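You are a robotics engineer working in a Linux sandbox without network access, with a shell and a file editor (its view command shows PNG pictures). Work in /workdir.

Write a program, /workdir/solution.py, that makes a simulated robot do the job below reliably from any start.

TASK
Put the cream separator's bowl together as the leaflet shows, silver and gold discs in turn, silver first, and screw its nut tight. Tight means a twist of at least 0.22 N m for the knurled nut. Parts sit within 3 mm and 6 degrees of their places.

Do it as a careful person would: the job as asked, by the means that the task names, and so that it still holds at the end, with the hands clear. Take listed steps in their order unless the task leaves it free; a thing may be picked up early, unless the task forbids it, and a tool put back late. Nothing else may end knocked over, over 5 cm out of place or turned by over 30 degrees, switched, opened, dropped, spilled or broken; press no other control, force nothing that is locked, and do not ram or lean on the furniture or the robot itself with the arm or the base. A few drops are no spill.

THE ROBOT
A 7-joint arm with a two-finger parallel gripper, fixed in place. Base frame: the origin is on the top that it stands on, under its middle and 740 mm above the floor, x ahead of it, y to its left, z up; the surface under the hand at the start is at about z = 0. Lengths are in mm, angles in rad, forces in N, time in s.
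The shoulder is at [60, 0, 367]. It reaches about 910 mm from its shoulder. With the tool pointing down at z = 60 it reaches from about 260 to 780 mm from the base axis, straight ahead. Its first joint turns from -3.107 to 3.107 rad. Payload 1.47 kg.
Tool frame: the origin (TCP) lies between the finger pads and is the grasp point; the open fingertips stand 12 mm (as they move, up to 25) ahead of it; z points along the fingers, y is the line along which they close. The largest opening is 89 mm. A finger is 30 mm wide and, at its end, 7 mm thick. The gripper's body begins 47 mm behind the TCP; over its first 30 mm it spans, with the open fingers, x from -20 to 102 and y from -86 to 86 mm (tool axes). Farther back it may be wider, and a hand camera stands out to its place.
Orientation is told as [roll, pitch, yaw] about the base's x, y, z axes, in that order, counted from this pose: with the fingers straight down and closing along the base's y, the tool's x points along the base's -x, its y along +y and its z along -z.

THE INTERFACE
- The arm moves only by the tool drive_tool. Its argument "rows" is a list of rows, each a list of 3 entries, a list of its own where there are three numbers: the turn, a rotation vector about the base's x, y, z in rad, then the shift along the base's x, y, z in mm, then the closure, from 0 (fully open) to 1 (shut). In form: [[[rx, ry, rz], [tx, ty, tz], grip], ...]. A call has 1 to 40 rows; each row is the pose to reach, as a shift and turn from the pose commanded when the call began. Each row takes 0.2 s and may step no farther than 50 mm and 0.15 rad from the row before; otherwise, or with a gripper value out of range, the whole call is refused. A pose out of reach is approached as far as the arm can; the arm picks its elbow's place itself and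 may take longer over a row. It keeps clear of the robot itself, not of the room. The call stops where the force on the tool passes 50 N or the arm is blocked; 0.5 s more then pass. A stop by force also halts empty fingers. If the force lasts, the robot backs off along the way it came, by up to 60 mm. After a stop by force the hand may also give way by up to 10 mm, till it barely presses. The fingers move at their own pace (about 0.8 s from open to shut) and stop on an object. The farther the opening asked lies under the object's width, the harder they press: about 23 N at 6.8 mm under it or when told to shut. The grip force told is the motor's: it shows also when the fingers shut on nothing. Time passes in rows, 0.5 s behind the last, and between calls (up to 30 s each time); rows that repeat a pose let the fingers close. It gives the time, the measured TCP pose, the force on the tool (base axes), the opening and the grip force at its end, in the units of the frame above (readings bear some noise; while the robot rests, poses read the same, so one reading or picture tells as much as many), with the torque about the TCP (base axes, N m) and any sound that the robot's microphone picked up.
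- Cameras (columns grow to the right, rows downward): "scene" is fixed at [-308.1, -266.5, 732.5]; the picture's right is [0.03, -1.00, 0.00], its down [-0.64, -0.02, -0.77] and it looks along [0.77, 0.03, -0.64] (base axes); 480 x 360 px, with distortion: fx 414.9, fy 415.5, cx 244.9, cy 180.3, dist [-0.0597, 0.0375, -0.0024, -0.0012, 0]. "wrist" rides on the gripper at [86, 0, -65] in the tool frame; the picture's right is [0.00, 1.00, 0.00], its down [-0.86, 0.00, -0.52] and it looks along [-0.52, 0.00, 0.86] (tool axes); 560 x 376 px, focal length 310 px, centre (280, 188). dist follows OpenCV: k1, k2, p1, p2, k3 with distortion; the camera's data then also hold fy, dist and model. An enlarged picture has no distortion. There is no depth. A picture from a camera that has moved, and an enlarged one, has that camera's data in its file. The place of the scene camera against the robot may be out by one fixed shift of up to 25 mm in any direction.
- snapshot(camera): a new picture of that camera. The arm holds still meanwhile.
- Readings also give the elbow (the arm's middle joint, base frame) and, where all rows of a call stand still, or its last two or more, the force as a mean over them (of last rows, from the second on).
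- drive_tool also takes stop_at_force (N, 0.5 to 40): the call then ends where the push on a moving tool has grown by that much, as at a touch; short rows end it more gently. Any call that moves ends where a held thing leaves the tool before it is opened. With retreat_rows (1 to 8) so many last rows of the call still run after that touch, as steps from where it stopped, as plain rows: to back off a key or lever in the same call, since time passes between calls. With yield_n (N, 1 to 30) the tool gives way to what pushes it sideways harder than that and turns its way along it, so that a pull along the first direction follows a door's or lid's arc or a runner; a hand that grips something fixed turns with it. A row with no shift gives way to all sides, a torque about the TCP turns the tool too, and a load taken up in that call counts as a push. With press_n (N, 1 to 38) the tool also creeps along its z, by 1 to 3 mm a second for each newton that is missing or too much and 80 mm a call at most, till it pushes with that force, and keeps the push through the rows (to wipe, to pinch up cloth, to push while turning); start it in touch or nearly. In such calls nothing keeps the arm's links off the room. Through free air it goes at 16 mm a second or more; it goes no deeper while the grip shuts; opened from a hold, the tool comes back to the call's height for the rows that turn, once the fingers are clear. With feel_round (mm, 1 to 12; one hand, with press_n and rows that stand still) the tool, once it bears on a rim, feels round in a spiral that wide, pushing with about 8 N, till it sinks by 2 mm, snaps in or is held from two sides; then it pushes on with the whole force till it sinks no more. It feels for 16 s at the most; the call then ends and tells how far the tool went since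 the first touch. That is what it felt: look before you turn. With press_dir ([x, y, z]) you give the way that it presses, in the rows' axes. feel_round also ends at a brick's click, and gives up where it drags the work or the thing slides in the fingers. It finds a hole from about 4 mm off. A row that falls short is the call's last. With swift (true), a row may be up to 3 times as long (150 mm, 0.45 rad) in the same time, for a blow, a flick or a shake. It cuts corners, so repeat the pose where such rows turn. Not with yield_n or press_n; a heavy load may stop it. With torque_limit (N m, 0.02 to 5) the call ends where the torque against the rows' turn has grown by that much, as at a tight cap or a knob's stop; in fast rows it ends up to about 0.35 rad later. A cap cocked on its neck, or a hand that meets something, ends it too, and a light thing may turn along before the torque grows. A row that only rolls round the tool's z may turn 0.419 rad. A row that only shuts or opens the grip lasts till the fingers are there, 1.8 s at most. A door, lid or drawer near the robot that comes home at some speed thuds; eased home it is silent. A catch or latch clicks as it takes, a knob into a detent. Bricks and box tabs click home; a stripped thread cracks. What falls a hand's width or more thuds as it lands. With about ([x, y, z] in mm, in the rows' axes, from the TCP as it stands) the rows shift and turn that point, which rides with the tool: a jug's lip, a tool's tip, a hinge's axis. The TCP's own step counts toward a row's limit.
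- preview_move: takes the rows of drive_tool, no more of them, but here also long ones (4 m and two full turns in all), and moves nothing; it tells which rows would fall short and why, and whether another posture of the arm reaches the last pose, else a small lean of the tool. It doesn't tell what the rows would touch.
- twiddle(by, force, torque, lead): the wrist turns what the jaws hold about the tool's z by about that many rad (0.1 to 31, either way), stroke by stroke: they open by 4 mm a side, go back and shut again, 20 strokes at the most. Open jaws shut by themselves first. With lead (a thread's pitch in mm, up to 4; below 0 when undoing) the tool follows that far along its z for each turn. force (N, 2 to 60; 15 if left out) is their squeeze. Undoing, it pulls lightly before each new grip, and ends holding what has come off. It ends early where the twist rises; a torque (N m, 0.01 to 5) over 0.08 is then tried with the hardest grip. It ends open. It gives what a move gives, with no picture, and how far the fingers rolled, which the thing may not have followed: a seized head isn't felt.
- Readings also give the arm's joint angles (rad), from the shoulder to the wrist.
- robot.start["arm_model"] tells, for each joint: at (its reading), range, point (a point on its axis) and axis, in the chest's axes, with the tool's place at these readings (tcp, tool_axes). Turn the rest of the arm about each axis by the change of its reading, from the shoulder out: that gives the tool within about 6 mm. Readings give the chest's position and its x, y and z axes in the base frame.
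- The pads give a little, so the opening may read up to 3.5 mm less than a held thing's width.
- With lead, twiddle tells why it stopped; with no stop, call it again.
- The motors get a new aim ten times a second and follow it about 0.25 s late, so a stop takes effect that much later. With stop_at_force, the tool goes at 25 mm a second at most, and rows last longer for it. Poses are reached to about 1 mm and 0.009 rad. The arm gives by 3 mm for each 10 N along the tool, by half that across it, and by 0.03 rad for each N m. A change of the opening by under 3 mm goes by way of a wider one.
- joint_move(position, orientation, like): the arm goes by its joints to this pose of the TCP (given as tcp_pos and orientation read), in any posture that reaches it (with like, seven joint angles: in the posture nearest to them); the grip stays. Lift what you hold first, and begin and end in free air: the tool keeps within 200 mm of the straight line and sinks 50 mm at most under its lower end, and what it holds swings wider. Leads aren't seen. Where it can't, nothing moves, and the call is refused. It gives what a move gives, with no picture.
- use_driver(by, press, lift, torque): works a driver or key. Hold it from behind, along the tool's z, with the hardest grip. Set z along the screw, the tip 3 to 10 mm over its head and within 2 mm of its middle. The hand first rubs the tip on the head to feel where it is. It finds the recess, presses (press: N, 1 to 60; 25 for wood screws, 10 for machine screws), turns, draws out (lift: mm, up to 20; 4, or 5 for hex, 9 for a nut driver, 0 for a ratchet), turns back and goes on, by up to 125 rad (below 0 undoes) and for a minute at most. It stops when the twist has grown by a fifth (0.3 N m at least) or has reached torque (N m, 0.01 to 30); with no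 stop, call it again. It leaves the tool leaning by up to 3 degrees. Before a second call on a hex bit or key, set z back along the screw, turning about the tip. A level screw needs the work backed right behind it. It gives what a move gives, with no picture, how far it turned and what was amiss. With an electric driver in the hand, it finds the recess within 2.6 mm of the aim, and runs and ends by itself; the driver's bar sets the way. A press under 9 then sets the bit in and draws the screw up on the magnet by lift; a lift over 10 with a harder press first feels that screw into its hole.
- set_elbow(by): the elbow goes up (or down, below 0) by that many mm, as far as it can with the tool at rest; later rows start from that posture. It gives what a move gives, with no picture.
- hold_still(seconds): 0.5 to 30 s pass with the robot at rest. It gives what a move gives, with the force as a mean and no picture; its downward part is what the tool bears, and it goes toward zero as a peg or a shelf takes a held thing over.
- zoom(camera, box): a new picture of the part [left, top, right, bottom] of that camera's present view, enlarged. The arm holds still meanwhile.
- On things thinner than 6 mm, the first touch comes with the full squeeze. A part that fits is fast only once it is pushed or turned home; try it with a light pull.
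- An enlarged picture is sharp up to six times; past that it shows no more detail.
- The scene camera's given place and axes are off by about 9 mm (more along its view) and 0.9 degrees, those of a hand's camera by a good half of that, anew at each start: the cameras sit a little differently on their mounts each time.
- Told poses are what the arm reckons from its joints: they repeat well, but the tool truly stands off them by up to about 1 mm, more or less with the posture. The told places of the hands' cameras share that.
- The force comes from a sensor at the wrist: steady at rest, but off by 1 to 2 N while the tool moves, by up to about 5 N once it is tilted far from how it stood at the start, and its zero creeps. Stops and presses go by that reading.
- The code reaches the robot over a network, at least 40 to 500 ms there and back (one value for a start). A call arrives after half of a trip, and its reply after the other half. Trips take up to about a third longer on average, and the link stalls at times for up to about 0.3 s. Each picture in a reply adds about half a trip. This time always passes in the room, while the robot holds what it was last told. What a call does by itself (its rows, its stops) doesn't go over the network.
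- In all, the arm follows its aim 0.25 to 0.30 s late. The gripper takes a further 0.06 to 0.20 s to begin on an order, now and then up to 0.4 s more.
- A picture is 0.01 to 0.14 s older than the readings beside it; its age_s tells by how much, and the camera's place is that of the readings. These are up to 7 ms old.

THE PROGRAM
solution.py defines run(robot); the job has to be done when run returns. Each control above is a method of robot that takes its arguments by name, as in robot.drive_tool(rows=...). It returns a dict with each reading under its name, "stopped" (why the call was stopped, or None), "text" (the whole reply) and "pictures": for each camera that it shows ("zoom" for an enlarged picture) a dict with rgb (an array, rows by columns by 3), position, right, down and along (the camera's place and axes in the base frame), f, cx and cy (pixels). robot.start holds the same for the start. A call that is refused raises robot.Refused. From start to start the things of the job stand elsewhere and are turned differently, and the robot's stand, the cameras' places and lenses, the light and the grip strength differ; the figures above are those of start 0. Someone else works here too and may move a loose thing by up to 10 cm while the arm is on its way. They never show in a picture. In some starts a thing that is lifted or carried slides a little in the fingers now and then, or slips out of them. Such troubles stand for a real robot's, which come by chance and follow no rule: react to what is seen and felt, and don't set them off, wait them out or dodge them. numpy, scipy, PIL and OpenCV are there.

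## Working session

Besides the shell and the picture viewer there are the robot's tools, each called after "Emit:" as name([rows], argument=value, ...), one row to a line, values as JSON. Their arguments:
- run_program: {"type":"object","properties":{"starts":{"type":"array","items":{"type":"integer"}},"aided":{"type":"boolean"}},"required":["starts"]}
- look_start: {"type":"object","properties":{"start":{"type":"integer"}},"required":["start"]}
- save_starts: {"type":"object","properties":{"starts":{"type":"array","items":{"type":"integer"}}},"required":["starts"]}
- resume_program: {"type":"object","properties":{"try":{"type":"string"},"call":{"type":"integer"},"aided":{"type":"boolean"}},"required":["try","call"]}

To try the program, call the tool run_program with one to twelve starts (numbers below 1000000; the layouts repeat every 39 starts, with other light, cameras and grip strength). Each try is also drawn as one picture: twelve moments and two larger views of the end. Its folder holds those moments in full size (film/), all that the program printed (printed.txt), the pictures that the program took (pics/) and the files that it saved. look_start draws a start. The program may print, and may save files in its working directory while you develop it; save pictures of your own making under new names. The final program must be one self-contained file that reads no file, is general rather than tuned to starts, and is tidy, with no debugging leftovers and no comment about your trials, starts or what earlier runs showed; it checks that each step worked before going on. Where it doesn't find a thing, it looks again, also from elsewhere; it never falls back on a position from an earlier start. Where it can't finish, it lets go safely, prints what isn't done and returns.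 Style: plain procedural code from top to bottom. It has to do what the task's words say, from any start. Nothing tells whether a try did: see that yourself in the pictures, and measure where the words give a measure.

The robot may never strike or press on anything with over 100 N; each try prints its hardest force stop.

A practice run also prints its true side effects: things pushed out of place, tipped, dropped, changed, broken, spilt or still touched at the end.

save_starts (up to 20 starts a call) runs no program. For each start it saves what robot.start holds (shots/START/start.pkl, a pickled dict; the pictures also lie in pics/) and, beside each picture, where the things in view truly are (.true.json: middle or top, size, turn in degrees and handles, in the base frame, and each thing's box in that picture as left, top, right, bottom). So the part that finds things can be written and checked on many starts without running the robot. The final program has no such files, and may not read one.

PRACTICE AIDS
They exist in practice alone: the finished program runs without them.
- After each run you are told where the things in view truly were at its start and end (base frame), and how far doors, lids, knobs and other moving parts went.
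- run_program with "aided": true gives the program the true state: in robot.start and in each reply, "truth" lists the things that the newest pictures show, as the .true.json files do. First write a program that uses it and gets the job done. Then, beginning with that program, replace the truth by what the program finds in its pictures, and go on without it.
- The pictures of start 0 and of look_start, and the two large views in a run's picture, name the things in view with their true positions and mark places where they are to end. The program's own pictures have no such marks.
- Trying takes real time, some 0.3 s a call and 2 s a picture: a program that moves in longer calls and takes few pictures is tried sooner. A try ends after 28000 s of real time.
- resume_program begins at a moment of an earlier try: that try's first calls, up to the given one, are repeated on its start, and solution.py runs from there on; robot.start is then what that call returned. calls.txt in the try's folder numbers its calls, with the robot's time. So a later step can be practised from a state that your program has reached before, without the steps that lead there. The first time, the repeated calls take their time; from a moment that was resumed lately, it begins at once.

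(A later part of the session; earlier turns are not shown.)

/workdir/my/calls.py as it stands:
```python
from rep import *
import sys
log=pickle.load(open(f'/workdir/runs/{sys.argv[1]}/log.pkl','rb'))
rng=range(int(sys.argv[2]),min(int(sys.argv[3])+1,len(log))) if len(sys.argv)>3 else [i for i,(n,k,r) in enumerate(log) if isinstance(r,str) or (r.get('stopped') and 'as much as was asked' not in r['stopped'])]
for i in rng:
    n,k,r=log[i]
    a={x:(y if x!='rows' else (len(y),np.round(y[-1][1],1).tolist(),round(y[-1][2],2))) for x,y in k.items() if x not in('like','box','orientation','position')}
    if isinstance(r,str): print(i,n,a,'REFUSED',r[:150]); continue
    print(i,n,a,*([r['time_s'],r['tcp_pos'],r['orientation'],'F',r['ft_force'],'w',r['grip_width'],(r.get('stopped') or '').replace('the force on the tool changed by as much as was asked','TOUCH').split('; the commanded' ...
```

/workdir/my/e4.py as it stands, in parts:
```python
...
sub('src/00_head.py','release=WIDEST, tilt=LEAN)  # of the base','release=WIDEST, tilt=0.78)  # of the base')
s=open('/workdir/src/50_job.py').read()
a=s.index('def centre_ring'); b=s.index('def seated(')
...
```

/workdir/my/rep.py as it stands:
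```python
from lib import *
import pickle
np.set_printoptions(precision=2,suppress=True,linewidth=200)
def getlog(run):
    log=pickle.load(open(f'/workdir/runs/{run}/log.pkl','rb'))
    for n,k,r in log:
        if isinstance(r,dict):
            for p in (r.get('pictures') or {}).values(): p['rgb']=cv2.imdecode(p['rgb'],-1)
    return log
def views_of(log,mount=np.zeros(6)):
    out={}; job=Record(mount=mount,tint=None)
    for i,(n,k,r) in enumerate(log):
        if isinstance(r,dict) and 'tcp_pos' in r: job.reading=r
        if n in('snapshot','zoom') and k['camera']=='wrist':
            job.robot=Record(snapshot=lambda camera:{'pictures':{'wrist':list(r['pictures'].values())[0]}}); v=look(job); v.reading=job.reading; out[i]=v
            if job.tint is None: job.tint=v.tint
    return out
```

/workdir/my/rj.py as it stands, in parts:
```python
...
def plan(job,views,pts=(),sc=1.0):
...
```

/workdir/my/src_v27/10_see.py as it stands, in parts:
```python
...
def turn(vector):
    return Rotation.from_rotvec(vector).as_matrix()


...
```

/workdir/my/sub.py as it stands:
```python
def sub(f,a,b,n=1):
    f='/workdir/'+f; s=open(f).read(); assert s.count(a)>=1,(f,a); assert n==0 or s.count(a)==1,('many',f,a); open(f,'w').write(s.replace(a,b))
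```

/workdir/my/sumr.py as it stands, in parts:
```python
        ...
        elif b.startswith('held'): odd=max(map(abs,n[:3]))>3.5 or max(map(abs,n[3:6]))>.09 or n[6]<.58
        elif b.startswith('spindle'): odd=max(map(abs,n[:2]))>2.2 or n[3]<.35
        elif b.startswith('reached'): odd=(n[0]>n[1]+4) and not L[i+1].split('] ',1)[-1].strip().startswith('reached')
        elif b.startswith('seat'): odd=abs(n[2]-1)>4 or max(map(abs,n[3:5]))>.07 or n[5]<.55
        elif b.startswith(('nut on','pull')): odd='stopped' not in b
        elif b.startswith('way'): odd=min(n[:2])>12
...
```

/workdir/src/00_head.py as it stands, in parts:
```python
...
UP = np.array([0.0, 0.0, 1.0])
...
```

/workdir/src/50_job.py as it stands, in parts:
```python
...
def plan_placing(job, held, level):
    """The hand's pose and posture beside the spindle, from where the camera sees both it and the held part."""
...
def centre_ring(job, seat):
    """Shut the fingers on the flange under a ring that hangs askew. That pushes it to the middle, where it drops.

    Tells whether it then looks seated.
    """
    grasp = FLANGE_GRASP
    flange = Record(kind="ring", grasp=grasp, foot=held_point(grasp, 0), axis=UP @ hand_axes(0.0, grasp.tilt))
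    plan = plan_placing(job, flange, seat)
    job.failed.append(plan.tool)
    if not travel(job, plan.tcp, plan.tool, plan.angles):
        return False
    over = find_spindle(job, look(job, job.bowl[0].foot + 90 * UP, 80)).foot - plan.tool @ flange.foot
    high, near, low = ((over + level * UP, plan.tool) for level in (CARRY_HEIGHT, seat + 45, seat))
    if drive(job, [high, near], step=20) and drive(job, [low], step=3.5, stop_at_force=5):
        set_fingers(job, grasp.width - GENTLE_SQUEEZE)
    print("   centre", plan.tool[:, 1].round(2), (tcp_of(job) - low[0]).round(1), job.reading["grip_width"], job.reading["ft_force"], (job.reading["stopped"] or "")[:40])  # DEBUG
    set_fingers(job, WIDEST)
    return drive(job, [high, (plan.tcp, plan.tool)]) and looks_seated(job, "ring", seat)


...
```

Emit:
run_program(starts=[145,146,148,150])

```text
start 145: the program ran to its end; ended at 124 s after 68 calls; force stops 0; side effects: none; picture: runs/031_start145/film.png
truly, at the start (base frame, mm): silver disc middle [314.0, -6.0, 32.0], turned -47.0 degrees; gold disc middle [221.0, -31.0, 32.0], turned -47.0 degrees; silver disc middle [282.0, -97.0, 32.0], turned -47.0 degrees; gold disc middle [346.0, 85.0, 32.0], turned -47.0 degrees; silver disc middle [468.0, -47.0, 32.0], turned -47.0 degrees; gold disc middle [253.0, 60.0, 32.0], turned -47.0 degrees; silver disc middle [344.0, -163.0, 32.0], turned -47.0 degrees; gold disc middle [375.0, -72.0, 32.0], turned -47.0 degrees; silver disc middle [437.0, -138.0, 32.0], turned -47.0 degrees; gold disc middle [407.0, 19.0, 32.0], turned -47.0 degrees; sealing ring middle [634.0, -104.0, 14.0], turned -43.0 degrees; distributor middle [811.0, -244.0, 31.0], turned -23.0 degrees; necked disc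 middle [650.0, -253.0, 17.0], turned -44.0 degrees; bowl hood middle [547.0, -176.0, 41.0], turned -61.0 degrees; knurled nut middle [468.0, 95.0, 7.0], turned -127.0 degrees; drying board middle [345.0, -39.0, 22.0], turned -47.0 degrees
truly, at the end (base frame, mm): silver disc middle [282.0, -97.0, 32.0], turned -47.0 degrees; gold disc middle [346.0, 85.0, 32.0], turned -47.0 degrees; silver disc middle [468.0, -47.0, 32.0], turned -47.0 degrees; silver disc middle [344.0, -163.0, 32.0], turned -47.0 degrees; gold disc middle [375.0, -72.0, 32.0], turned -47.0 degrees; silver disc middle [437.0, -138.0, 32.0], turned -47.0 degrees; gold disc middle [407.0, 19.0, 32.0], turned -47.0 degrees; sealing ring middle [516.0, -275.0, 35.0], turned -79.0 degrees; distributor middle [811.0, -244.0, 31.0], turned -23.0 degrees; necked disc middle [650.0, -253.0, 17.0], turned -44.0 degrees; bowl hood middle [547.0, -176.0, 41.0], turned -61.0 degrees; ring rest middle [630.0, -108.0, 6.0], turned -45.0 degrees; drying board middle [345.0, -39.0, 22.0], turned -47.0 degrees
[66] Stopped: end of the experiment. Not put on: distributor, silver disc, gold disc, silver disc, gold disc, silver disc, gold disc, silver disc, gold disc, silver disc, gold disc, necked disc, hood, nut.

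start 146: the program ran to its end; ended at 102 s after 58 calls; force stops 0; side effects: none; picture: runs/031_start146/film.png
truly, at the start (base frame, mm): silver disc middle [601.0, 369.0, 32.0], turned -150.0 degrees; gold disc middle [597.0, 465.0, 32.0], turned -150.0 degrees; silver disc middle [519.0, 419.0, 32.0], turned -150.0 degrees; gold disc middle [683.0, 318.0, 32.0], turned -150.0 degrees; silver disc middle [528.0, 227.0, 32.0], turned -150.0 degrees; gold disc middle [679.0, 414.0, 32.0], turned -150.0 degrees; silver disc middle [442.0, 374.0, 32.0], turned -150.0 degrees; gold disc middle [523.0, 323.0, 32.0], turned -150.0 degrees; silver disc middle [446.0, 278.0, 32.0], turned -150.0 degrees; gold disc middle [605.0, 273.0, 32.0], turned -150.0 degrees; sealing ring middle [513.0, 25.0, 14.0], turned -135.0 degrees; distributor middle [315.0, -110.0, 31.0], turned 176.0 degrees; necked disc middle [409.0, -29.0, 17.0], turned 12.0 degrees; bowl hood middle [257.0, 79.0, 41.0], turned -116.0 degrees; knurled nut middle [628.0, 121.0, 7.0], turned 172.0 degrees
truly, at the end (base frame, mm): silver disc middle [601.0, 369.0, 32.0], turned -150.0 degrees; gold disc middle [597.0, 465.0, 32.0], turned -150.0 degrees; silver disc middle [519.0, 419.0, 32.0], turned -150.0 degrees; gold disc middle [683.0, 318.0, 32.0], turned -150.0 degrees; silver disc middle [528.0, 227.0, 32.0], turned -150.0 degrees; gold disc middle [679.0, 414.0, 32.0], turned -150.0 degrees; silver disc middle [442.0, 374.0, 32.0], turned -150.0 degrees; gold disc middle [523.0, 323.0, 32.0], turned -150.0 degrees; silver disc middle [446.0, 278.0, 32.0], turned -150.0 degrees; gold disc middle [605.0, 273.0, 32.0], turned -150.0 degrees; sealing ring middle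 [325.0, 156.0, 35.0], turned -54.0 degrees; distributor middle [315.0, -110.0, 31.0], turned 176.0 degrees; necked disc middle [409.0, -29.0, 17.0], turned 12.0 degrees; bowl hood middle [257.0, 79.0, 41.0], turned -116.0 degrees; knurled nut middle [628.0, 121.0, 7.0], turned 172.0 degrees; ring rest middle [517.0, 25.0, 6.0], turned -134.0 degrees
[56] Stopped: end of the experiment. Not put on: distributor, silver disc, gold disc, silver disc, gold disc, silver disc, gold disc, silver disc, gold disc, silver disc, gold disc, necked disc, hood, nut.

start 148: the program ran to its end; ended at 98 s after 48 calls; force stops 0; side effects: none; picture: runs/031_start148/film.png
truly, at the start (base frame, mm): silver disc middle [652.0, 306.0, 32.0], turned -130.0 degrees; gold disc middle [615.0, 395.0, 32.0], turned -130.0 degrees; silver disc middle [558.0, 325.0, 32.0], turned -130.0 degrees; gold disc middle [746.0, 286.0, 32.0], turned -130.0 degrees; silver disc middle [632.0, 147.0, 32.0], turned -130.0 degrees; gold disc middle [709.0, 375.0, 32.0], turned -130.0 degrees; silver disc middle [500.0, 256.0, 32.0], turned -130.0 degrees; gold disc middle [595.0, 236.0, 32.0], turned -130.0 degrees; silver disc middle [537.0, 167.0, 32.0], turned -130.0 degrees; gold disc middle [689.0, 217.0, 32.0], turned -130.0 degrees; sealing ring middle [568.0, -58.0, 14.0], turned -133.0 degrees; distributor middle [340.0, -192.0, 31.0], turned 37.0 degrees; necked disc middle [276.0, -83.0, 17.0], turned -173.0 degrees; bowl hood middle [508.0, 35.0, 41.0], turned -141.0 degrees; knurled nut middle [708.0, 74.0, 7.0], turned 128.0 degrees; ring rest middle [568.0, -58.0, 6.0], turned -133.0 degrees
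truly, at the end (base frame, mm): silver disc middle [652.0, 306.0, 32.0], turned -130.0 degrees; gold disc middle [615.0, 395.0, 32.0], turned -130.0 degrees; silver disc middle [558.0, 325.0, 32.0], turned -130.0 degrees; gold disc middle [746.0, 286.0, 32.0], turned -130.0 degrees; silver disc middle [632.0, 147.0, 32.0], turned -130.0 degrees; gold disc middle [709.0, 375.0, 32.0], turned -130.0 degrees; silver disc middle [500.0, 256.0, 32.0], turned -130.0 degrees; gold disc middle [595.0, 236.0, 32.0], turned -130.0 degrees; silver disc middle [537.0, 167.0, 32.0], turned -130.0 degrees; gold disc middle [689.0, 217.0, 32.0], turned -130.0 degrees; sealing ring middle [396.0, 85.0, 35.0], turned -54.0 degrees; distributor middle [340.0, -192.0, 31.0], turned 37.0 degrees; necked disc middle [276.0, -83.0, 17.0], turned -173.0 degrees; bowl hood middle [508.0, 35.0, 41.0], turned -141.0 degrees; knurled nut middle [708.0, 74.0, 7.0], turned 128.0 degrees; drying board middle [623.0, 271.0, 22.0], turned -130.0 degrees
[46] Stopped: end of the experiment. Not put on: distributor, silver disc, gold disc, silver disc, gold disc, silver disc, gold disc, silver disc, gold disc, silver disc, gold disc, necked disc, hood, nut.

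start 150: the program ran to its end; ended at 54 s after 31 calls; force stops 0; side effects: none; picture: runs/031_start150/film.png
truly, at the start (base frame, mm): silver disc middle [272.0, 678.0, 32.0], turned -93.0 degrees; gold disc middle [189.0, 727.0, 32.0], turned -93.0 degrees; silver disc middle [185.0, 637.0, 32.0], turned -93.0 degrees; gold disc middle [359.0, 719.0, 32.0], turned -93.0 degrees; silver disc middle [351.0, 539.0, 32.0], turned -93.0 degrees; gold disc middle [276.0, 768.0, 32.0], turned -93.0 degrees; silver disc middle [181.0, 547.0, 32.0], turned -93.0 degrees; gold disc middle [268.0, 588.0, 32.0], turned -93.0 degrees; silver disc middle [264.0, 498.0, 32.0], turned -93.0 degrees; gold disc middle [355.0, 629.0, 32.0], turned -93.0 degrees; sealing ring middle [430.0, 332.0, 14.0], turned -80.0 degrees; distributor middle [389.0, 151.0, 31.0], turned 39.0 degrees; necked disc middle [221.0, 236.0, 17.0], turned 86.0 degrees; bowl hood middle [309.0, 380.0, 41.0], turned -67.0 degrees; knurled nut middle [445.0, 534.0, 7.0], turned -157.0 degrees; drying board middle [270.0, 633.0, 22.0], turned -93.0 degrees
truly, at the end (base frame, mm): silver disc middle [272.0, 678.0, 32.0], turned -93.0 degrees; gold disc middle [189.0, 727.0, 32.0], turned -93.0 degrees; silver disc middle [185.0, 637.0, 32.0], turned -93.0 degrees; gold disc middle [359.0, 719.0, 32.0], turned -93.0 degrees; silver disc middle [351.0, 539.0, 32.0], turned -93.0 degrees; gold disc middle [276.0, 768.0, 32.0], turned -93.0 degrees; silver disc middle [181.0, 547.0, 32.0], turned -93.0 degrees; gold disc middle [268.0, 588.0, 32.0], turned -93.0 degrees; silver disc middle [264.0, 498.0, 32.0], turned -93.0 degrees; gold disc middle [355.0, 629.0, 32.0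], turned -93.0 degrees; sealing ring middle [221.0, 340.0, 35.0], turned -31.0 degrees; distributor middle [389.0, 151.0, 31.0], turned 39.0 degrees; necked disc middle [221.0, 236.0, 17.0], turned 86.0 degrees; bowl hood middle [309.0, 380.0, 41.0], turned -67.0 degrees; knurled nut middle [445.0, 534.0, 7.0], turned -157.0 degrees; drying board middle [270.0, 633.0, 22.0], turned -93.0 degrees
[29] Stopped: end of the experiment. Not put on: distributor, silver disc, gold disc, silver disc, gold disc, silver disc, gold disc, silver disc, gold disc, silver disc, gold disc, necked disc, hood, nut.
```

```bash
cd /workdir/my; for s in 145 146 148 150; do echo == $s; sed -n '2,$p' ../runs/031_start$s/out.txt | grep -v "close\|short\|Stopped\|held\|spindle\|pick" | cut -c1-140; done; python calls.py 031_start145 18 24 | cut -c1-220
```

```text
== 145
[25] OFFSET [2.8 3.9 0. ] [-1.   -0.07 -0.  ]
[28]    reached 47.8 of 47.5 F [0.1, 0.0, 0.5] w 5.6 
[31]    ring [-0.6  0.4 -1.1] tilt [-0.061 -0.094] 0.53
[31] LEFT ring [ 514. -276.   33.] 14.0 None
[40]    examine ring [ 514. -276.   50.] (array([ 515.9, -272.9,   36.5]), array([-0.14,  0.27,  0.95]), 0.73)
[45]    centre [-0.69  0.72  0.  ] [ 0.3 -0.2  0. ] 80.1 [-2.4, 2.0, 0.2] 
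[48]    ring [-0.8  0.9 -0.4] tilt [-0.101 -0.109] 0.56
[54]    centre [ 0.9  -0.44  0.  ] [ 0.1  0.3 -0.6] 79.4 [4.6, -4.1, -0.2] 
[57]    ring [-0.5 -0.2 -3. ] tilt [-0.041  0.017] 0.17
[63]    centre [ 0.4  -0.92  0.  ] [0.2 0.7 0. ] 79.1 [0.7, 0.6, -0.2] 
[66]    ring [ 1.2  0.3 -2.8] tilt [-0.015 -0.019] 0.93
== 146
[25] set down at [514.3  25.7  12. ] cost 5.6 z [ 0.71  0.43 -0.56] axis [-0.04 -0.01  1.  ]
[27]    lowest 10.2 w 6.8 stopped in row 13: the force on the tool changed 
[27] LEFT ring [514.  26.  12.] 6.8 stopped in row 13: the force on the tool changed by as much as was asked; the commanded pose now lies on
[36]    examine ring [514.  26.  31.] (array([519.9,  26.8,  14.9]), array([-0.,  0.,  1.]), 0.89)
[48] OFFSET [ 2.7 -2.7  0. ] [-0.96 -0.27  0.  ]
[51]    reached 51.6 of 47.5 F [-0.4, -0.2, 0.8] w 6.4 stopped in row 26: the force o
[52]    reached 51.3 of 47.5 F [-1.6, 0.4, -0.2] w 6.4 stopped in row 4: the force on
[53]    reached 50.6 of 47.5 F [-0.1, -0.3, 0.0] w 6.4 stopped in row 4: the force on
[56]    ring [-0.4 -0.1 -1.4] tilt [-0.019  0.023] 0.90
== 148
[23] OFFSET [-3.9 -1.4  0. ] [ 0.87  0.49 -0.  ]
[26]    reached 48.9 of 47.5 F [-2.9, 0.8, -0.7] w 6.8 stopped in row 26: the force o
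[29]    ring [-1.9  1.1 -1.5] tilt [0.124 0.018] 0.56
[29] LEFT ring [397.  84.  33.] 14.0 None
[38]    examine ring [397.  84.  50.] (array([392.9,  82.8,  37.3]), array([ 0.21, -0.07, -0.98]), 0.82)
[43]    centre [-0.98  0.19  0.  ] [-0.6 -0.3 -0.1] 79.6 [1.1, -0.8, 1.9] 
[46]    ring [ 0.5  0.4 -1.4] tilt [0.005 0.013] 0.94
== 150
[23] OFFSET [-2.2 -3.6  0. ] [-0.5  -0.86  0.  ]
[26]    reached 49.9 of 47.5 F [-0.1, -0.1, 0.7] w 6.8 stopped in row 26: the force o
[29]    ring [ 0.4  0.7 -0.6] tilt [-0.018 -0.008] 0.90
18 snapshot {'camera': 'wrist'} 
19 drive_tool {'rows': (11, [-0.2, -1.2, -42.1], 0.75), 'stop_at_force': 4} 41.0 [661.1, -81.4, 33.0] [-0.005, 0.663, 2.173] F [0.5, -0.1, 1.3] w 22.0  
20 drive_tool {'rows': (2, [0.0, 0.0, -0.0], 1.0)} 42.4 [661.3, -81.2, 33.5] [0.003, 0.658, 2.178] F [0.8, -0.2, 2.3] w 5.6  
21 drive_tool {'rows': (7, [-0.0, -0.0, 25.0], 1.0), 'stop_at_force': 12} 44.4 [660.3, -81.1, 57.3] [0.005, 0.658, 2.18] F [0.4, -0.5, 0.4] w 5.6  
22 drive_tool {'rows': (7, [1.0, -0.2, 106.2], 1.0)} 46.4 [661.0, -80.7, 164.2] [0.0, 0.66, 2.178] F [0.4, -0.3, 0.3] w 5.6  
23 drive_tool {'rows': (6, [-114.5, -122.7, -0.7], 1.0)} 48.2 [546.4, -204.4, 163.7] [-0.002, 0.658, 1.639] F [0.3, 0.0, 0.6] w 5.6  
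24 snapshot {'camera': 'wrist'} 
```

```bash
cd /workdir/my; cat > e5.py <<'E'
from sub import sub
sub('src/50_job.py','''    plan = plan_placing(job, flange, seat)
    job.failed.append(plan.tool)
''','''    plan = plan_placing(job, flange, seat)
    job.failed += [plan.tool, turn(np.pi * UP) @ plan.tool]
''')
E
python e5.py; sed -i "s/elif b.startswith('seat'):/elif b.startswith('ring'): odd=n[2]>0 or n[5]<.8\n        elif b.startswith('seat'):/; s/elif b.startswith(('nut on','pull')): odd='stopped' not in b/elif b.startswith('nut on'): odd=n[2]>155.5\n        elif b.startswith('pull'): odd='stopped' not in b/; s/or n\[3\]<.35/or n[3]<.25/" sumr.py; cd ..; sh mk.sh; cp -r src my/src_v32
```

```text
(no output)
```

Emit:
run_program(starts=[154,155,156,157,158,159,160,161,162,163,164,165])

```text
start 154: the program ran to its end; ended at 627 s after 314 calls; force stops 0; side effects: none; picture: runs/032_start154/film.png
truly, at the start (base frame, mm): silver disc middle [295.0, -73.0, 32.0], turned -44.0 degrees; gold disc middle [203.0, -102.0, 32.0], turned -44.0 degrees; silver disc middle [268.0, -165.0, 32.0], turned -44.0 degrees; gold disc middle [322.0, 20.0, 32.0], turned -44.0 degrees; silver disc middle [451.0, -106.0, 32.0], turned -44.0 degrees; gold disc middle [231.0, -10.0, 32.0], turned -44.0 degrees; silver disc middle [332.0, -228.0, 32.0], turned -44.0 degrees; gold disc middle [359.0, -135.0, 32.0], turned -44.0 degrees; silver disc middle [424.0, -198.0, 32.0], turned -44.0 degrees; gold disc middle [387.0, -43.0, 32.0], turned -44.0 degrees; sealing ring middle [730.0, -195.0, 14.0], turned -41.0 degrees; distributor middle [836.0, -294.0, 31.0], turned -89.0 degrees; necked disc middle [665.0, -344.0, 17.0], turned -150.0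 degrees; bowl hood middle [594.0, -228.0, 41.0], turned -20.0 degrees; knurled nut middle [387.0, 69.0, 7.0], turned 81.0 degrees; drying board middle [327.0, -104.0, 22.0], turned -44.0 degrees
truly, at the end (base frame, mm): sealing ring middle [551.0, -311.0, 35.0], turned -97.0 degrees; bowl hood middle [552.0, -310.0, 77.0], turned -29.0 degrees; knurled nut middle [552.0, -311.0, 125.0], turned 37.0 degrees; ring rest middle [730.0, -194.0, 6.0], turned -41.0 degrees; drying board middle [327.0, -104.0, 22.0], turned -44.0 degrees; separator leaflet middle [729.0, 54.0, 133.0], turned -44.0 degrees
[312] The bowl is together and its nut is tight.

start 155: the program ran to its end; ended at 659 s after 323 calls; force stops 0; side effects: none; picture: runs/032_start155/film.png
truly, at the start (base frame, mm): silver disc middle [416.0, 77.0, 32.0], turned -49.0 degrees; gold disc middle [322.0, 56.0, 32.0], turned -49.0 degrees; silver disc middle [381.0, -12.0, 32.0], turned -49.0 degrees; gold disc middle [451.0, 167.0, 32.0], turned -49.0 degrees; silver disc middle [569.0, 31.0, 32.0], turned -49.0 degrees; gold disc middle [357.0, 145.0, 32.0], turned -49.0 degrees; silver disc middle [440.0, -80.0, 32.0], turned -49.0 degrees; gold disc middle [475.0, 9.0, 32.0], turned -49.0 degrees; silver disc middle [534.0, -59.0, 32.0], turned -49.0 degrees; gold disc middle [510.0, 99.0, 32.0], turned -49.0 degrees; sealing ring middle [682.0, -53.0, 14.0], turned -45.0 degrees; distributor middle [758.0, -144.0, 31.0], turned 87.0 degrees; necked disc middle [712.0, -303.0, 17.0], turned -73.0 degrees; bowl hood middle [615.0, -146.0, 41.0], turned -32.0 degrees; knurled nut middle [615.0, -315.0, 7.0], turned 43.0 degrees; drying board middle [446.0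, 43.0, 22.0], turned -49.0 degrees
truly, at the end (base frame, mm): sealing ring middle [552.0, -240.0, 35.0], turned -78.0 degrees; bowl hood middle [551.0, -241.0, 77.0], turned -43.0 degrees; knurled nut middle [552.0, -240.0, 125.0], turned 48.0 degrees; ring rest middle [682.0, -53.0, 6.0], turned -45.0 degrees; drying board middle [446.0, 43.0, 22.0], turned -49.0 degrees; separator leaflet middle [720.0, 127.0, 133.0], turned -45.0 degrees
[321] The bowl is together and its nut is tight.

start 156: the program ran to its end; ended at 656 s after 302 calls; force stops 0; side effects: none; picture: runs/032_start156/film.png
truly, at the start (base frame, mm): silver disc middle [251.0, -134.0, 32.0], turned -52.0 degrees; gold disc middle [156.0, -150.0, 32.0], turned -52.0 degrees; silver disc middle [211.0, -221.0, 32.0], turned -52.0 degrees; gold disc middle [290.0, -46.0, 32.0], turned -52.0 degrees; silver disc middle [400.0, -189.0, 32.0], turned -52.0 degrees; gold disc middle [196.0, -62.0, 32.0], turned -52.0 degrees; silver disc middle [266.0, -292.0, 32.0], turned -52.0 degrees; gold disc middle [306.0, -205.0, 32.0], turned -52.0 degrees; silver disc middle [361.0, -276.0, 32.0], turned -52.0 degrees; gold disc middle [345.0, -117.0, 32.0], turned -52.0 degrees; sealing ring middle [594.0, -109.0, 14.0], turned -45.0 degrees; distributor middle [772.0, -220.0, 31.0], turned 140.0 degrees; necked disc middle [669.0, -338.0, 17.0], turned -52.0 degrees; bowl hood middle [592.0, -258.0, 41.0], turned 51.0 degrees; knurled nut middle [366.0, 9.0, 7.0], turned 141.0 degrees; drying board middle [278.0, -169.0, 22.0], turned -52.0 degrees
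truly, at the end (base frame, mm): sealing ring middle [481.0, -310.0, 35.0], turned -80.0 degrees; bowl hood middle [481.0, -310.0, 77.0], turned 42.0 degrees; knurled nut middle [481.0, -311.0, 125.0], turned 109.0 degrees; drying board middle [278.0, -169.0, 22.0], turned -52.0 degrees; ring rest middle [594.0, -110.0, 6.0], turned -45.0 degrees; separator leaflet middle [650.0, 56.0, 133.0], turned -45.0 degrees
[300] The bowl is together and its nut is tight.

start 157: the program ran to its end; ended at 634 s after 322 calls; force stops 0; side effects: none; picture: runs/032_start157/film.png
truly, at the start (base frame, mm): silver disc middle [201.0, 665.0, 32.0], turned -74.0 degrees; gold disc middle [107.0, 684.0, 32.0], turned -74.0 degrees; silver disc middle [133.0, 597.0, 32.0], turned -74.0 degrees; gold disc middle [270.0, 732.0, 32.0], turned -74.0 degrees; silver disc middle [321.0, 559.0, 32.0], turned -74.0 degrees; gold disc middle [176.0, 751.0, 32.0], turned -74.0 degrees; silver disc middle [158.0, 511.0, 32.0], turned -74.0 degrees; gold disc middle [227.0, 578.0, 32.0], turned -74.0 degrees; silver disc middle [252.0, 492.0, 32.0], turned -74.0 degrees; gold disc middle [296.0, 645.0, 32.0], turned -74.0 degrees; sealing ring middle [444.0, 379.0, 14.0], turned -86.0 degrees; distributor middle [486.0, 180.0, 31.0], turned 124.0 degrees; necked disc middle [317.0, 247.0, 17.0], turned -92.0 degrees; bowl hood middle [323.0, 373.0, 41.0], turned -89.0 degrees; knurled nut middle [437.0, 475.0, 7.0], turned 173.0 degrees; drying board middle [214.0, 621.0, 22.0], turned -74.0 degrees
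truly, at the end (base frame, mm): sealing ring middle [221.0, 340.0, 35.0], turned -37.0 degrees; bowl hood middle [221.0, 339.0, 77.0], turned -89.0 degrees; knurled nut middle [220.0, 340.0, 125.0], turned -172.0 degrees; ring rest middle [443.0, 379.0, 6.0], turned -86.0 degrees; drying board middle [214.0, 621.0, 22.0], turned -74.0 degrees
[320] The bowl is together and its nut is tight.

start 158: the program ran to its end; ended at 646 s after 300 calls; force stops 0; side effects: none; picture: runs/032_start158/film.png
truly, at the start (base frame, mm): silver disc middle [601.0, 336.0, 32.0], turned -124.0 degrees; gold disc middle [556.0, 421.0, 32.0], turned -124.0 degrees; silver disc middle [505.0, 346.0, 32.0], turned -124.0 degrees; gold disc middle [696.0, 326.0, 32.0], turned -124.0 degrees; silver disc middle [595.0, 177.0, 32.0], turned -124.0 degrees; gold disc middle [651.0, 410.0, 32.0], turned -124.0 degrees; silver disc middle [455.0, 272.0, 32.0], turned -124.0 degrees; gold disc middle [550.0, 261.0, 32.0], turned -124.0 degrees; silver disc middle [500.0, 187.0, 32.0], turned -124.0 degrees; gold disc middle [646.0, 251.0, 32.0], turned -124.0 degrees; sealing ring middle [551.0, -58.0, 14.0], turned -144.0 degrees; distributor middle [341.0, -3.0, 31.0], turned 10.0 degrees; necked disc middle [392.0, -235.0, 17.0], turned 80.0 degrees; bowl hood middle [486.0, 39.0, 41.0], turned -149.0 degrees; knurled nut middle [683.0, 89.0, 7.0], turned -144.0 degrees; drying board middle [576.0, 299.0, 22.0], turned -124.0 degrees
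truly, at the end (base frame, mm): sealing ring middle [396.0, 85.0, 35.0], turned -94.0 degrees; bowl hood middle [396.0, 84.0, 77.0], turned -149.0 degrees; knurled nut middle [396.0, 85.0, 125.0], turned -141.0 degrees; ring rest middle [551.0, -59.0, 6.0], turned -144.0 degrees; drying board middle [576.0, 299.0, 22.0], turned -124.0 degrees; separator leaflet middle [763.0, -84.0, 133.0], turned -135.0 degrees
[298] The bowl is together and its nut is tight.

start 159: the program ran to its end; ended at 674 s after 300 calls; force stops 0; side effects: none; picture: runs/032_start159/film.png
truly, at the start (base frame, mm): silver disc middle [211.0, 666.0, 32.0], turned -111.0 degrees; gold disc middle [148.0, 739.0, 32.0], turned -111.0 degrees; silver disc middle [115.0, 655.0, 32.0], turned -111.0 degrees; gold disc middle [306.0, 677.0, 32.0], turned -111.0 degrees; silver disc middle [241.0, 509.0, 32.0], turned -111.0 degrees; gold disc middle [243.0, 750.0, 32.0], turned -111.0 degrees; silver disc middle [82.0, 571.0, 32.0], turned -111.0 degrees; gold disc middle [178.0, 582.0, 32.0], turned -111.0 degrees; silver disc middle [145.0, 498.0, 32.0], turned -111.0 degrees; gold disc middle [273.0, 593.0, 32.0], turned -111.0 degrees; sealing ring middle [433.0, 370.0, 14.0], turned -92.0 degrees; distributor middle [433.0, 199.0, 31.0], turned 50.0 degrees; necked disc middle [232.0, 175.0, 17.0], turned 87.0 degrees; bowl hood middle [309.0, 349.0, 41.0], turned -50.0 degrees; knurled nut middle [437.0, 275.0, 7.0], turned -2.0 degrees; ring rest middle [433.0, 370.0, 6.0], turned -92.0 degrees
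truly, at the end (base frame, mm): sealing ring middle [221.0, 340.0, 35.0], turned -43.0 degrees; bowl hood middle [221.0, 340.0, 77.0], turned -50.0 degrees; knurled nut middle [220.0, 340.0, 125.0], turned 28.0 degrees; ring rest middle [432.0, 370.0, 6.0], turned -92.0 degrees; drying board middle [194.0, 624.0, 22.0], turned -111.0 degrees; separator leaflet middle [602.0, 465.0, 133.0], turned -90.0 degrees
[298] The bowl is together and its nut is tight.

start 160: the program ran to its end; ended at 606 s after 300 calls; force stops 0; side effects: none; picture: runs/032_start160/film.png
truly, at the start (base frame, mm): silver disc middle [565.0, 336.0, 32.0], turned -125.0 degrees; gold disc middle [520.0, 421.0, 32.0], turned -125.0 degrees; silver disc middle [469.0, 347.0, 32.0], turned -125.0 degrees; gold disc middle [660.0, 325.0, 32.0], turned -125.0 degrees; silver disc middle [558.0, 177.0, 32.0], turned -125.0 degrees; gold disc middle [616.0, 410.0, 32.0], turned -125.0 degrees; silver disc middle [418.0, 273.0, 32.0], turned -125.0 degrees; gold disc middle [514.0, 262.0, 32.0], turned -125.0 degrees; silver disc middle [462.0, 188.0, 32.0], turned -125.0 degrees; gold disc middle [609.0, 251.0, 32.0], turned -125.0 degrees; sealing ring middle [519.0, -37.0, 14.0], turned -137.0 degrees; distributor middle [286.0, -22.0, 31.0], turned -78.0 degrees; necked disc middle [400.0, -192.0, 17.0], turned 59.0 degrees; bowl hood middle [444.0, 44.0, 41.0], turned -157.0 degrees; knurled nut middle [629.0, 57.0, 7.0], turned -169.0 degrees; ring rest middle [519.0, -37.0, 6.0], turned -137.0 degrees
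truly, at the end (base frame, mm): sealing ring middle [326.0, 85.0, 35.0], turned -83.0 degrees; bowl hood middle [325.0, 85.0, 77.0], turned -165.0 degrees; knurled nut middle [325.0, 85.0, 125.0], turned -152.0 degrees; ring rest middle [519.0, -36.0, 6.0], turned -137.0 degrees; drying board middle [539.0, 299.0, 22.0], turned -125.0 degrees; separator leaflet middle [692.0, -84.0, 133.0], turned -135.0 degrees
[298] The bowl is together and its nut is tight.

start 161: the program ran to its end; ended at 600 s after 304 calls; force stops 0; side effects: none; picture: runs/032_start161/film.png
truly, at the start (base frame, mm): silver disc middle [420.0, -61.0, 32.0], turned -50.0 degrees; gold disc middle [327.0, -82.0, 32.0], turned -50.0 degrees; silver disc middle [385.0, -150.0, 32.0], turned -50.0 degrees; gold disc middle [456.0, 28.0, 32.0], turned -50.0 degrees; silver disc middle [573.0, -109.0, 32.0], turned -50.0 degrees; gold disc middle [362.0, 8.0, 32.0], turned -50.0 degrees; silver disc middle [443.0, -219.0, 32.0], turned -50.0 degrees; gold disc middle [479.0, -130.0, 32.0], turned -50.0 degrees; silver disc middle [537.0, -198.0, 32.0], turned -50.0 degrees; gold disc middle [514.0, -40.0, 32.0], turned -50.0 degrees; sealing ring middle [747.0, -110.0, 14.0], turned -44.0 degrees; distributor middle [825.0, -329.0, 31.0], turned 127.0 degrees; necked disc middle [701.0, -363.0, 17.0], turned -57.0 degrees; bowl hood middle [682.0, -196.0, 41.0], turned -49.0 degrees; knurled nut middle [670.0, -22.0, 7.0], turned 60.0 degrees; drying board middle [450.0, -95.0, 22.0], turned -50.0 degrees
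truly, at the end (base frame, mm): sealing ring middle [622.0, -311.0, 35.0], turned -86.0 degrees; bowl hood middle [622.0, -311.0, 77.0], turned -71.0 degrees; knurled nut middle [622.0, -311.0, 125.0], turned 51.0 degrees; drying board middle [450.0, -95.0, 22.0], turned -50.0 degrees; ring rest middle [747.0, -109.0, 6.0], turned -44.0 degrees; separator leaflet middle [786.0, 75.0, 133.0], turned -45.0 degrees
[302] The bowl is together and its nut is tight.

start 162: the program ran to its end; ended at 688 s after 348 calls; force stops 0; side effects: none; picture: runs/032_start162/film.png
truly, at the start (base frame, mm): silver disc middle [415.0, 40.0, 32.0], turned -47.0 degrees; gold disc middle [323.0, 14.0, 32.0], turned -47.0 degrees; silver disc middle [385.0, -51.0, 32.0], turned -47.0 degrees; gold disc middle [446.0, 131.0, 32.0], turned -47.0 degrees; silver disc middle [570.0, 0.0, 32.0], turned -47.0 degrees; gold disc middle [354.0, 105.0, 32.0], turned -47.0 degrees; silver disc middle [446.0, -116.0, 32.0], turned -47.0 degrees; gold disc middle [477.0, -25.0, 32.0], turned -47.0 degrees; silver disc middle [539.0, -91.0, 32.0], turned -47.0 degrees; gold disc middle [508.0, 66.0, 32.0], turned -47.0 degrees; sealing ring middle [718.0, -88.0, 14.0], turned -45.0 degrees; distributor middle [772.0, -254.0, 31.0], turned -142.0 degrees; necked disc middle [712.0, -384.0, 17.0], turned 117.0 degrees; bowl hood middle [635.0, -167.0, 41.0], turned -60.0 degrees; knurled nut middle [317.0, -289.0, 7.0], turned 55.0 degrees; drying board middle [446.0, 7.0, 22.0], turned -47.0 degrees
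truly, at the end (base frame, mm): sealing ring middle [587.0, -276.0, 35.0], turned -74.0 degrees; bowl hood middle [587.0, -276.0, 77.0], turned -73.0 degrees; knurled nut middle [587.0, -276.0, 125.0], turned 103.0 degrees; ring rest middle [717.0, -89.0, 6.0], turned -45.0 degrees; drying board middle [446.0, 7.0, 22.0], turned -47.0 degrees; separator leaflet middle [756.0, 91.0, 133.0], turned -45.0 degrees
[346] The bowl is together and its nut is tight.

start 163: the program ran to its end; ended at 656 s after 300 calls; force stops 0; side effects: none; picture: runs/032_start163/film.png
truly, at the start (base frame, mm): silver disc middle [728.0, 112.0, 32.0], turned -169.0 degrees; gold disc middle [756.0, 204.0, 32.0], turned -169.0 degrees; silver disc middle [667.0, 187.0, 32.0], turned -169.0 degrees; gold disc middle [788.0, 37.0, 32.0], turned -169.0 degrees; silver disc middle [611.0, 3.0, 32.0], turned -169.0 degrees; gold disc middle [816.0, 129.0, 32.0], turned -169.0 degrees; silver disc middle [579.0, 170.0, 32.0], turned -169.0 degrees; gold disc middle [639.0, 95.0, 32.0], turned -169.0 degrees; silver disc middle [551.0, 78.0, 32.0], turned -169.0 degrees; gold disc middle [699.0, 20.0, 32.0], turned -169.0 degrees; sealing ring middle [399.0, -74.0, 14.0], turned -177.0 degrees; distributor middle [233.0, -93.0, 31.0], turned 96.0 degrees; necked disc middle [231.0, 96.0, 17.0], turned 140.0 degrees; bowl hood middle [361.0, 35.0, 41.0], turned 179.0 degrees; knurled nut middle [637.0, -93.0, 7.0], turned 96.0 degrees; ring rest middle [399.0, -74.0, 6.0], turned -177.0 degrees
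truly, at the end (base frame, mm): sealing ring middle [390.0, 130.0, 35.0], turned -103.0 degrees; bowl hood middle [390.0, 131.0, 77.0], turned -151.0 degrees; knurled nut middle [390.0, 130.0, 125.0], turned 123.0 degrees; ring rest middle [399.0, -74.0, 6.0], turned -176.0 degrees; drying board middle [683.0, 103.0, 22.0], turned -169.0 degrees; separator leaflet middle [503.0, -254.0, 133.0], turned -179.0 degrees
[298] The bowl is together and its nut is tight.

start 164: the program ran to its end; ended at 675 s after 347 calls; force stops 0; side effects: none; picture: runs/032_start164/film.png
truly, at the start (base frame, mm): silver disc middle [319.0, -51.0, 32.0], turned -48.0 degrees; gold disc middle [225.0, -73.0, 32.0], turned -48.0 degrees; silver disc middle [285.0, -141.0, 32.0], turned -48.0 degrees; gold disc middle [352.0, 39.0, 32.0], turned -48.0 degrees; silver disc middle [472.0, -95.0, 32.0], turned -48.0 degrees; gold disc middle [259.0, 17.0, 32.0], turned -48.0 degrees; silver disc middle [345.0, -208.0, 32.0], turned -48.0 degrees; gold disc middle [378.0, -118.0, 32.0], turned -48.0 degrees; silver disc middle [438.0, -185.0, 32.0], turned -48.0 degrees; gold disc middle [412.0, -28.0, 32.0], turned -48.0 degrees; sealing ring middle [733.0, -114.0, 14.0], turned -52.0 degrees; distributor middle [711.0, -396.0, 31.0], turned -72.0 degrees; necked disc middle [839.0, -200.0, 17.0], turned -103.0 degrees; bowl hood middle [654.0, -194.0, 41.0], turned -154.0 degrees; knurled nut middle [584.0, -35.0, 7.0], turned -79.0 degrees; separator leaflet middle [732.0, 118.0, 133.0], turned -45.0 degrees
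truly, at the end (base frame, mm): sealing ring middle [588.0, -276.0, 35.0], turned -92.0 degrees; bowl hood middle [587.0, -275.0, 77.0], turned -162.0 degrees; knurled nut middle [587.0, -276.0, 125.0], turned -124.0 degrees; ring rest middle [732.0, -114.0, 6.0], turned -52.0 degrees; drying board middle [348.0, -84.0, 22.0], turned -48.0 degrees; separator leaflet middle [732.0, 118.0, 133.0], turned -45.0 degrees
[345] The bowl is together and its nut is tight.

start 165: the program ran to its end; ended at 679 s after 326 calls; force stops 0; side effects: none; picture: runs/032_start165/film.png
truly, at the start (base frame, mm): silver disc middle [286.0, 72.0, 32.0], turned -38.0 degrees; gold disc middle [199.0, 33.0, 32.0], turned -38.0 degrees; silver disc middle [270.0, -22.0, 32.0], turned -38.0 degrees; gold disc middle [303.0, 167.0, 32.0], turned -38.0 degrees; silver disc middle [445.0, 57.0, 32.0], turned -38.0 degrees; gold disc middle [215.0, 128.0, 32.0], turned -38.0 degrees; silver disc middle [341.0, -77.0, 32.0], turned -38.0 degrees; gold disc middle [358.0, 17.0, 32.0], turned -38.0 degrees; silver disc middle [429.0, -38.0, 32.0], turned -38.0 degrees; gold disc middle [374.0, 112.0, 32.0], turned -38.0 degrees; sealing ring middle [647.0, -18.0, 14.0], turned -45.0 degrees; distributor middle [704.0, -92.0, 31.0], turned -44.0 degrees; necked disc middle [787.0, -250.0, 17.0], turned 156.0 degrees; bowl hood middle [598.0, -125.0, 41.0], turned -44.0 degrees; knurled nut middle [669.0, -274.0, 7.0], turned 13.0 degrees; drying board middle [322.0, 45.0, 22.0], turned -38.0 degrees
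truly, at the end (base frame, mm): sealing ring middle [517.0, -205.0, 35.0], turned -77.0 degrees; bowl hood middle [516.0, -206.0, 77.0], turned -55.0 degrees; knurled nut middle [516.0, -205.0, 125.0], turned 18.0 degrees; ring rest middle [647.0, -17.0, 6.0], turned -46.0 degrees; drying board middle [322.0, 45.0, 22.0], turned -38.0 degrees; separator leaflet middle [685.0, 162.0, 133.0], turned -45.0 degrees
[324] The bowl is together and its nut is tight.
```

```bash
cd /workdir/my; python sumr.py 032 | tail -80
```

```text
== 032_start154 [24] mount [-6.6  2.   8.2 -0.8 -3.7  3. ] base [ 550.6 -309.2    0. ] 15 [ 0.  -3.7  1.   3.   0.9 
   [103] pick silver disc at [ 449.9 -104.9   24.2] cost 4.0 dept
   [111]    held moved [-3.5 -0.5 -1.1] tilt [ 0.108 -0.005  0.097] 0.87
   OK
== 032_start155 [12] mount [ 4.4  0.6 -4.6  0.8  3.9  0.2] base [ 551.5 -239.4   -0. ] 15 [ 0.  -0.5 -0.5  0.1  2.  
   [34] pick distributor at [ 758.8 -144.4    0. ] cost 1.0 depth
   [36]    close [0. 0. 0.] 0.00 shown 1.00
   [45]    examine distributor [ 759. -144.   32.] None
   [53]    examine distributor [ 683. -201.   32.] (array([ 683. , -207.4,   32.3]), array([ 0., -0.,  1.]), 0.75)
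   [112] pick silver disc at [440.6 -79.8  24.2] cost 4.1 depth 0
   [127]    seat [-1.5 -2.   5.7] tilt [0.02  0.035] 0.72
   OK
== 032_start156 [12] mount [  1.    0.1 -10.1  -8.6  -0.7   3.8] base [ 479.5 -310.5   -0. ] 15 [ 0.  -0.1  0.3  0. 
   [91] pick silver disc at [ 399.1 -188.5   24.2] cost 4.1 depth
   [106]    seat [-1.6 -1.4  5.4] tilt [0.031 0.024] 0.72
   OK
== 032_start157 [14] mount [-1.7  2.1  5.7  0.2  1.9  6.4] base [219.3 341.5  -0. ] 15 [ 0.  -1.5 -0.9 -1.3  1.1 -0.
   [169] pick silver disc at [132.5 598.7  24.2] cost 3.8 depth 0
   [183]    reached 89.4 of 72.0 F [0.5, -0.7, -2.6] w 58.0 stopped in row 4: the force on
   [274] pick hood at [323.4 373.4   0. ] cost 1.4 depth 0.0 gras
   [276]    close [0.6 0.1 0. ] 0.49 shown 0.54
   [289] LEFT hood [219. 341.  37.] 54.8 None
   [297]    examine hood [219. 341.  93.] (array([220.7, 339.9,  80.5]), array([0.01, 0.02, 1.  ]), 0.65)
   [300] pick nut at [436.8 474.7   0. ] cost 0.2 depth 0.0 grasp
   [309]    spindle [ 0.1 -0.7  0. ] 0.12
   OK
== 032_start158 [10] mount [-1.2 -2.2 -1.   2.9  3.6 -6.2] base [397.1  84.8  -0. ] 15 [ 0.  -1.4 -1.1 -0.5  0.2 -0.
   [108] pick gold disc at [647.2 250.7  24.2] cost 3.8 depth 0.0
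   [123]    seat [-0.3 -0.5  5.1] tilt [ 0.042 -0.029] 0.79
   OK
== 032_start159 [10] mount [ 3.3  1.8 -0.  -6.1  3.3  1.6] base [221.  340.1  -0. ] 15 [-0.  -1.6 -1.9 -0.5 -0.5  0.
   OK
== 032_start160 [10] mount [-1.2  0.4 -7.6 -2.9  1.5  0.2] base [326.3  85.6  -0. ] 15 [-0.  -1.  -0.1 -0.2  0.3 -0.
   OK
== 032_start161 [10] mount [-0.6  0.3  3.4 -5.7  2.7 -9. ] base [ 623.3 -311.7   -0. ] 15 [-0.  -1.9 -0.1 -0.7 -0.6 
   [244] pick necked disc at [ 701.6 -362.2    0. ] cost 54.6 depth 0.6 grasp (30, -4, 7, 0.66) z [ 0.61  0.   -0.79]
   OK
== 032_start162 [14] mount [-1.1  1.5 -2.4 -0.4  7.3 -1.2] base [ 586.  -276.1   -0. ] 15 [ 0.  -1.2 -0.8 -0.7  0.  
   [36] pick distributor at [ 770.6 -254.6    0. ] cost 0.9 depth
   [44]    held moved [-9.4  1.1 12.6] tilt [-0.003 -0.003 -0.002] 0.80
   [244] pick necked disc at [ 710.7 -384.4    0. ] cost 0.9 dept
   [250] LEFT necked disc [ 709. -385.  142.] 0.0 None
   [259]    examine necked disc [ 709. -385.   27.] (array([ 710. , -382.7,   16.4]), array([0., 0., 1.]), 0.93)
   [299] pick nut at [ 315.5 -289.2    0. ] cost 1.9 depth 0.0 gr
   [306] LEFT nut [ 502. -262.  142.] 0.0 stopped in row 8: the held thing left the tool; the commanded pose is now the measured one
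   [315]    examine nut [ 502. -262.   24.] None
   [323]    examine nut [ 372. -284.   20.] (array([ 368.6, -285. ,   10.3]), array([ 0.  , -0.02, -1.  ]), 0.95)
   OK
== 032_start163 [10] mount [-3.   0.1 -8.4 -2.8  1.5  3.9] base [390.6 130.5  -0. ] 15 [ 0.  -0.2  1.4 -0.9 -0.2 -0.
   [33] pick distributor at [234.8 -92.6   0. ] cost 4.0 depth 0.
   [41]    held moved [ 0.4 -0.1  0.4] tilt [ 0.001 -0.001  0.001] 0.55
   [89] pick silver disc at [579.3 170.6  24.2] cost 3.9 depth 0.
   [104]    seat [-1.5  2.   6.2] tilt [ 0.024 -0.041] 0.84
   [278] pick nut at [637.8 -92.8   0. ] cost 0.1 depth 0.0 grasp
   [286]    held moved [3.6 0.7 0.4] tilt [-0.05  -0.007  0.001] 0.79
   [291]    nut on [387.7, 131.0, 157.2] [391.6 129.2 129. ] [2.3, 2.6, 3.6] 32.4 
   OK
== 032_start164 [12] mount [ 0.6 -2.1  0.9 -1.9 -4.6  2.5] base [ 586.6 -276.2   -0. ] 15 [ 0.   1.5  0.2  0.2  0.6 
   [72] pick gold disc at [ 378.  -118.6   24.2] cost 5.6 depth 0
   [87]    seat [0.5 1.7 5.6] tilt [ 0.017 -0.046] 0.87
   [262] pick hood at [ 652.1 -193.8    0. ] cost 1.3 depth 0.0 g
   [277]    seat [ 0.7  1.7 -3.6] tilt [-0.011 -0.014] 0.98
   [280] pick nut at [583.5 -35.4   0. ] cost 0.1 depth 0.0 grasp
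   [286] LEFT nut [584. -37. 143.] 0.0 None
   [295]    examine nut [584. -37.  24.] (array([583.1, -37.1,   8.7]), array([-0.  ,  0.01,  1.  ]), 0.97)
   [298] pick nut at [582.7 -36.4   0. ] cost 0.1 depth 0.0 grasp
   [305] LEFT nut [ 554. -211.  142.] 0.0 stopped in row 7: the held thing left the tool; the commanded pose is now the measured one
   [314]    examine nut [ 554. -211.   24.] None
   [322]    examine nut [574. -91.  20.] (array([574.4, -87.7,   7.3]), array([-0.  , -0.02, -1.  ]), 0.98)
   OK
== 032_start165 [14]    way 32.8 4.0 [0.]
   [19] mount [-4.5  5.1 -3.8  6.1 -5.6  3.8] base [ 514.3 -205.5   -0. ] 15 [ 0.  -1.4 -0.8 -0.2 -0.2  1.7 -0.1]
   [286] pick nut at [ 666.9 -274.     0. ] cost 0.1 depth 0.0 gr
   [292] LEFT nut [ 667. -273.   24.] 0.0 stopped in row 1: the held thing left the tool; the commanded pose is now the measured one
   [301]    examine nut [ 667. -273.   24.] (array([ 667.8, -273.5,   10.9]), array([-0.01, -0.01, -1.  ]), 0.98)
   OK
```

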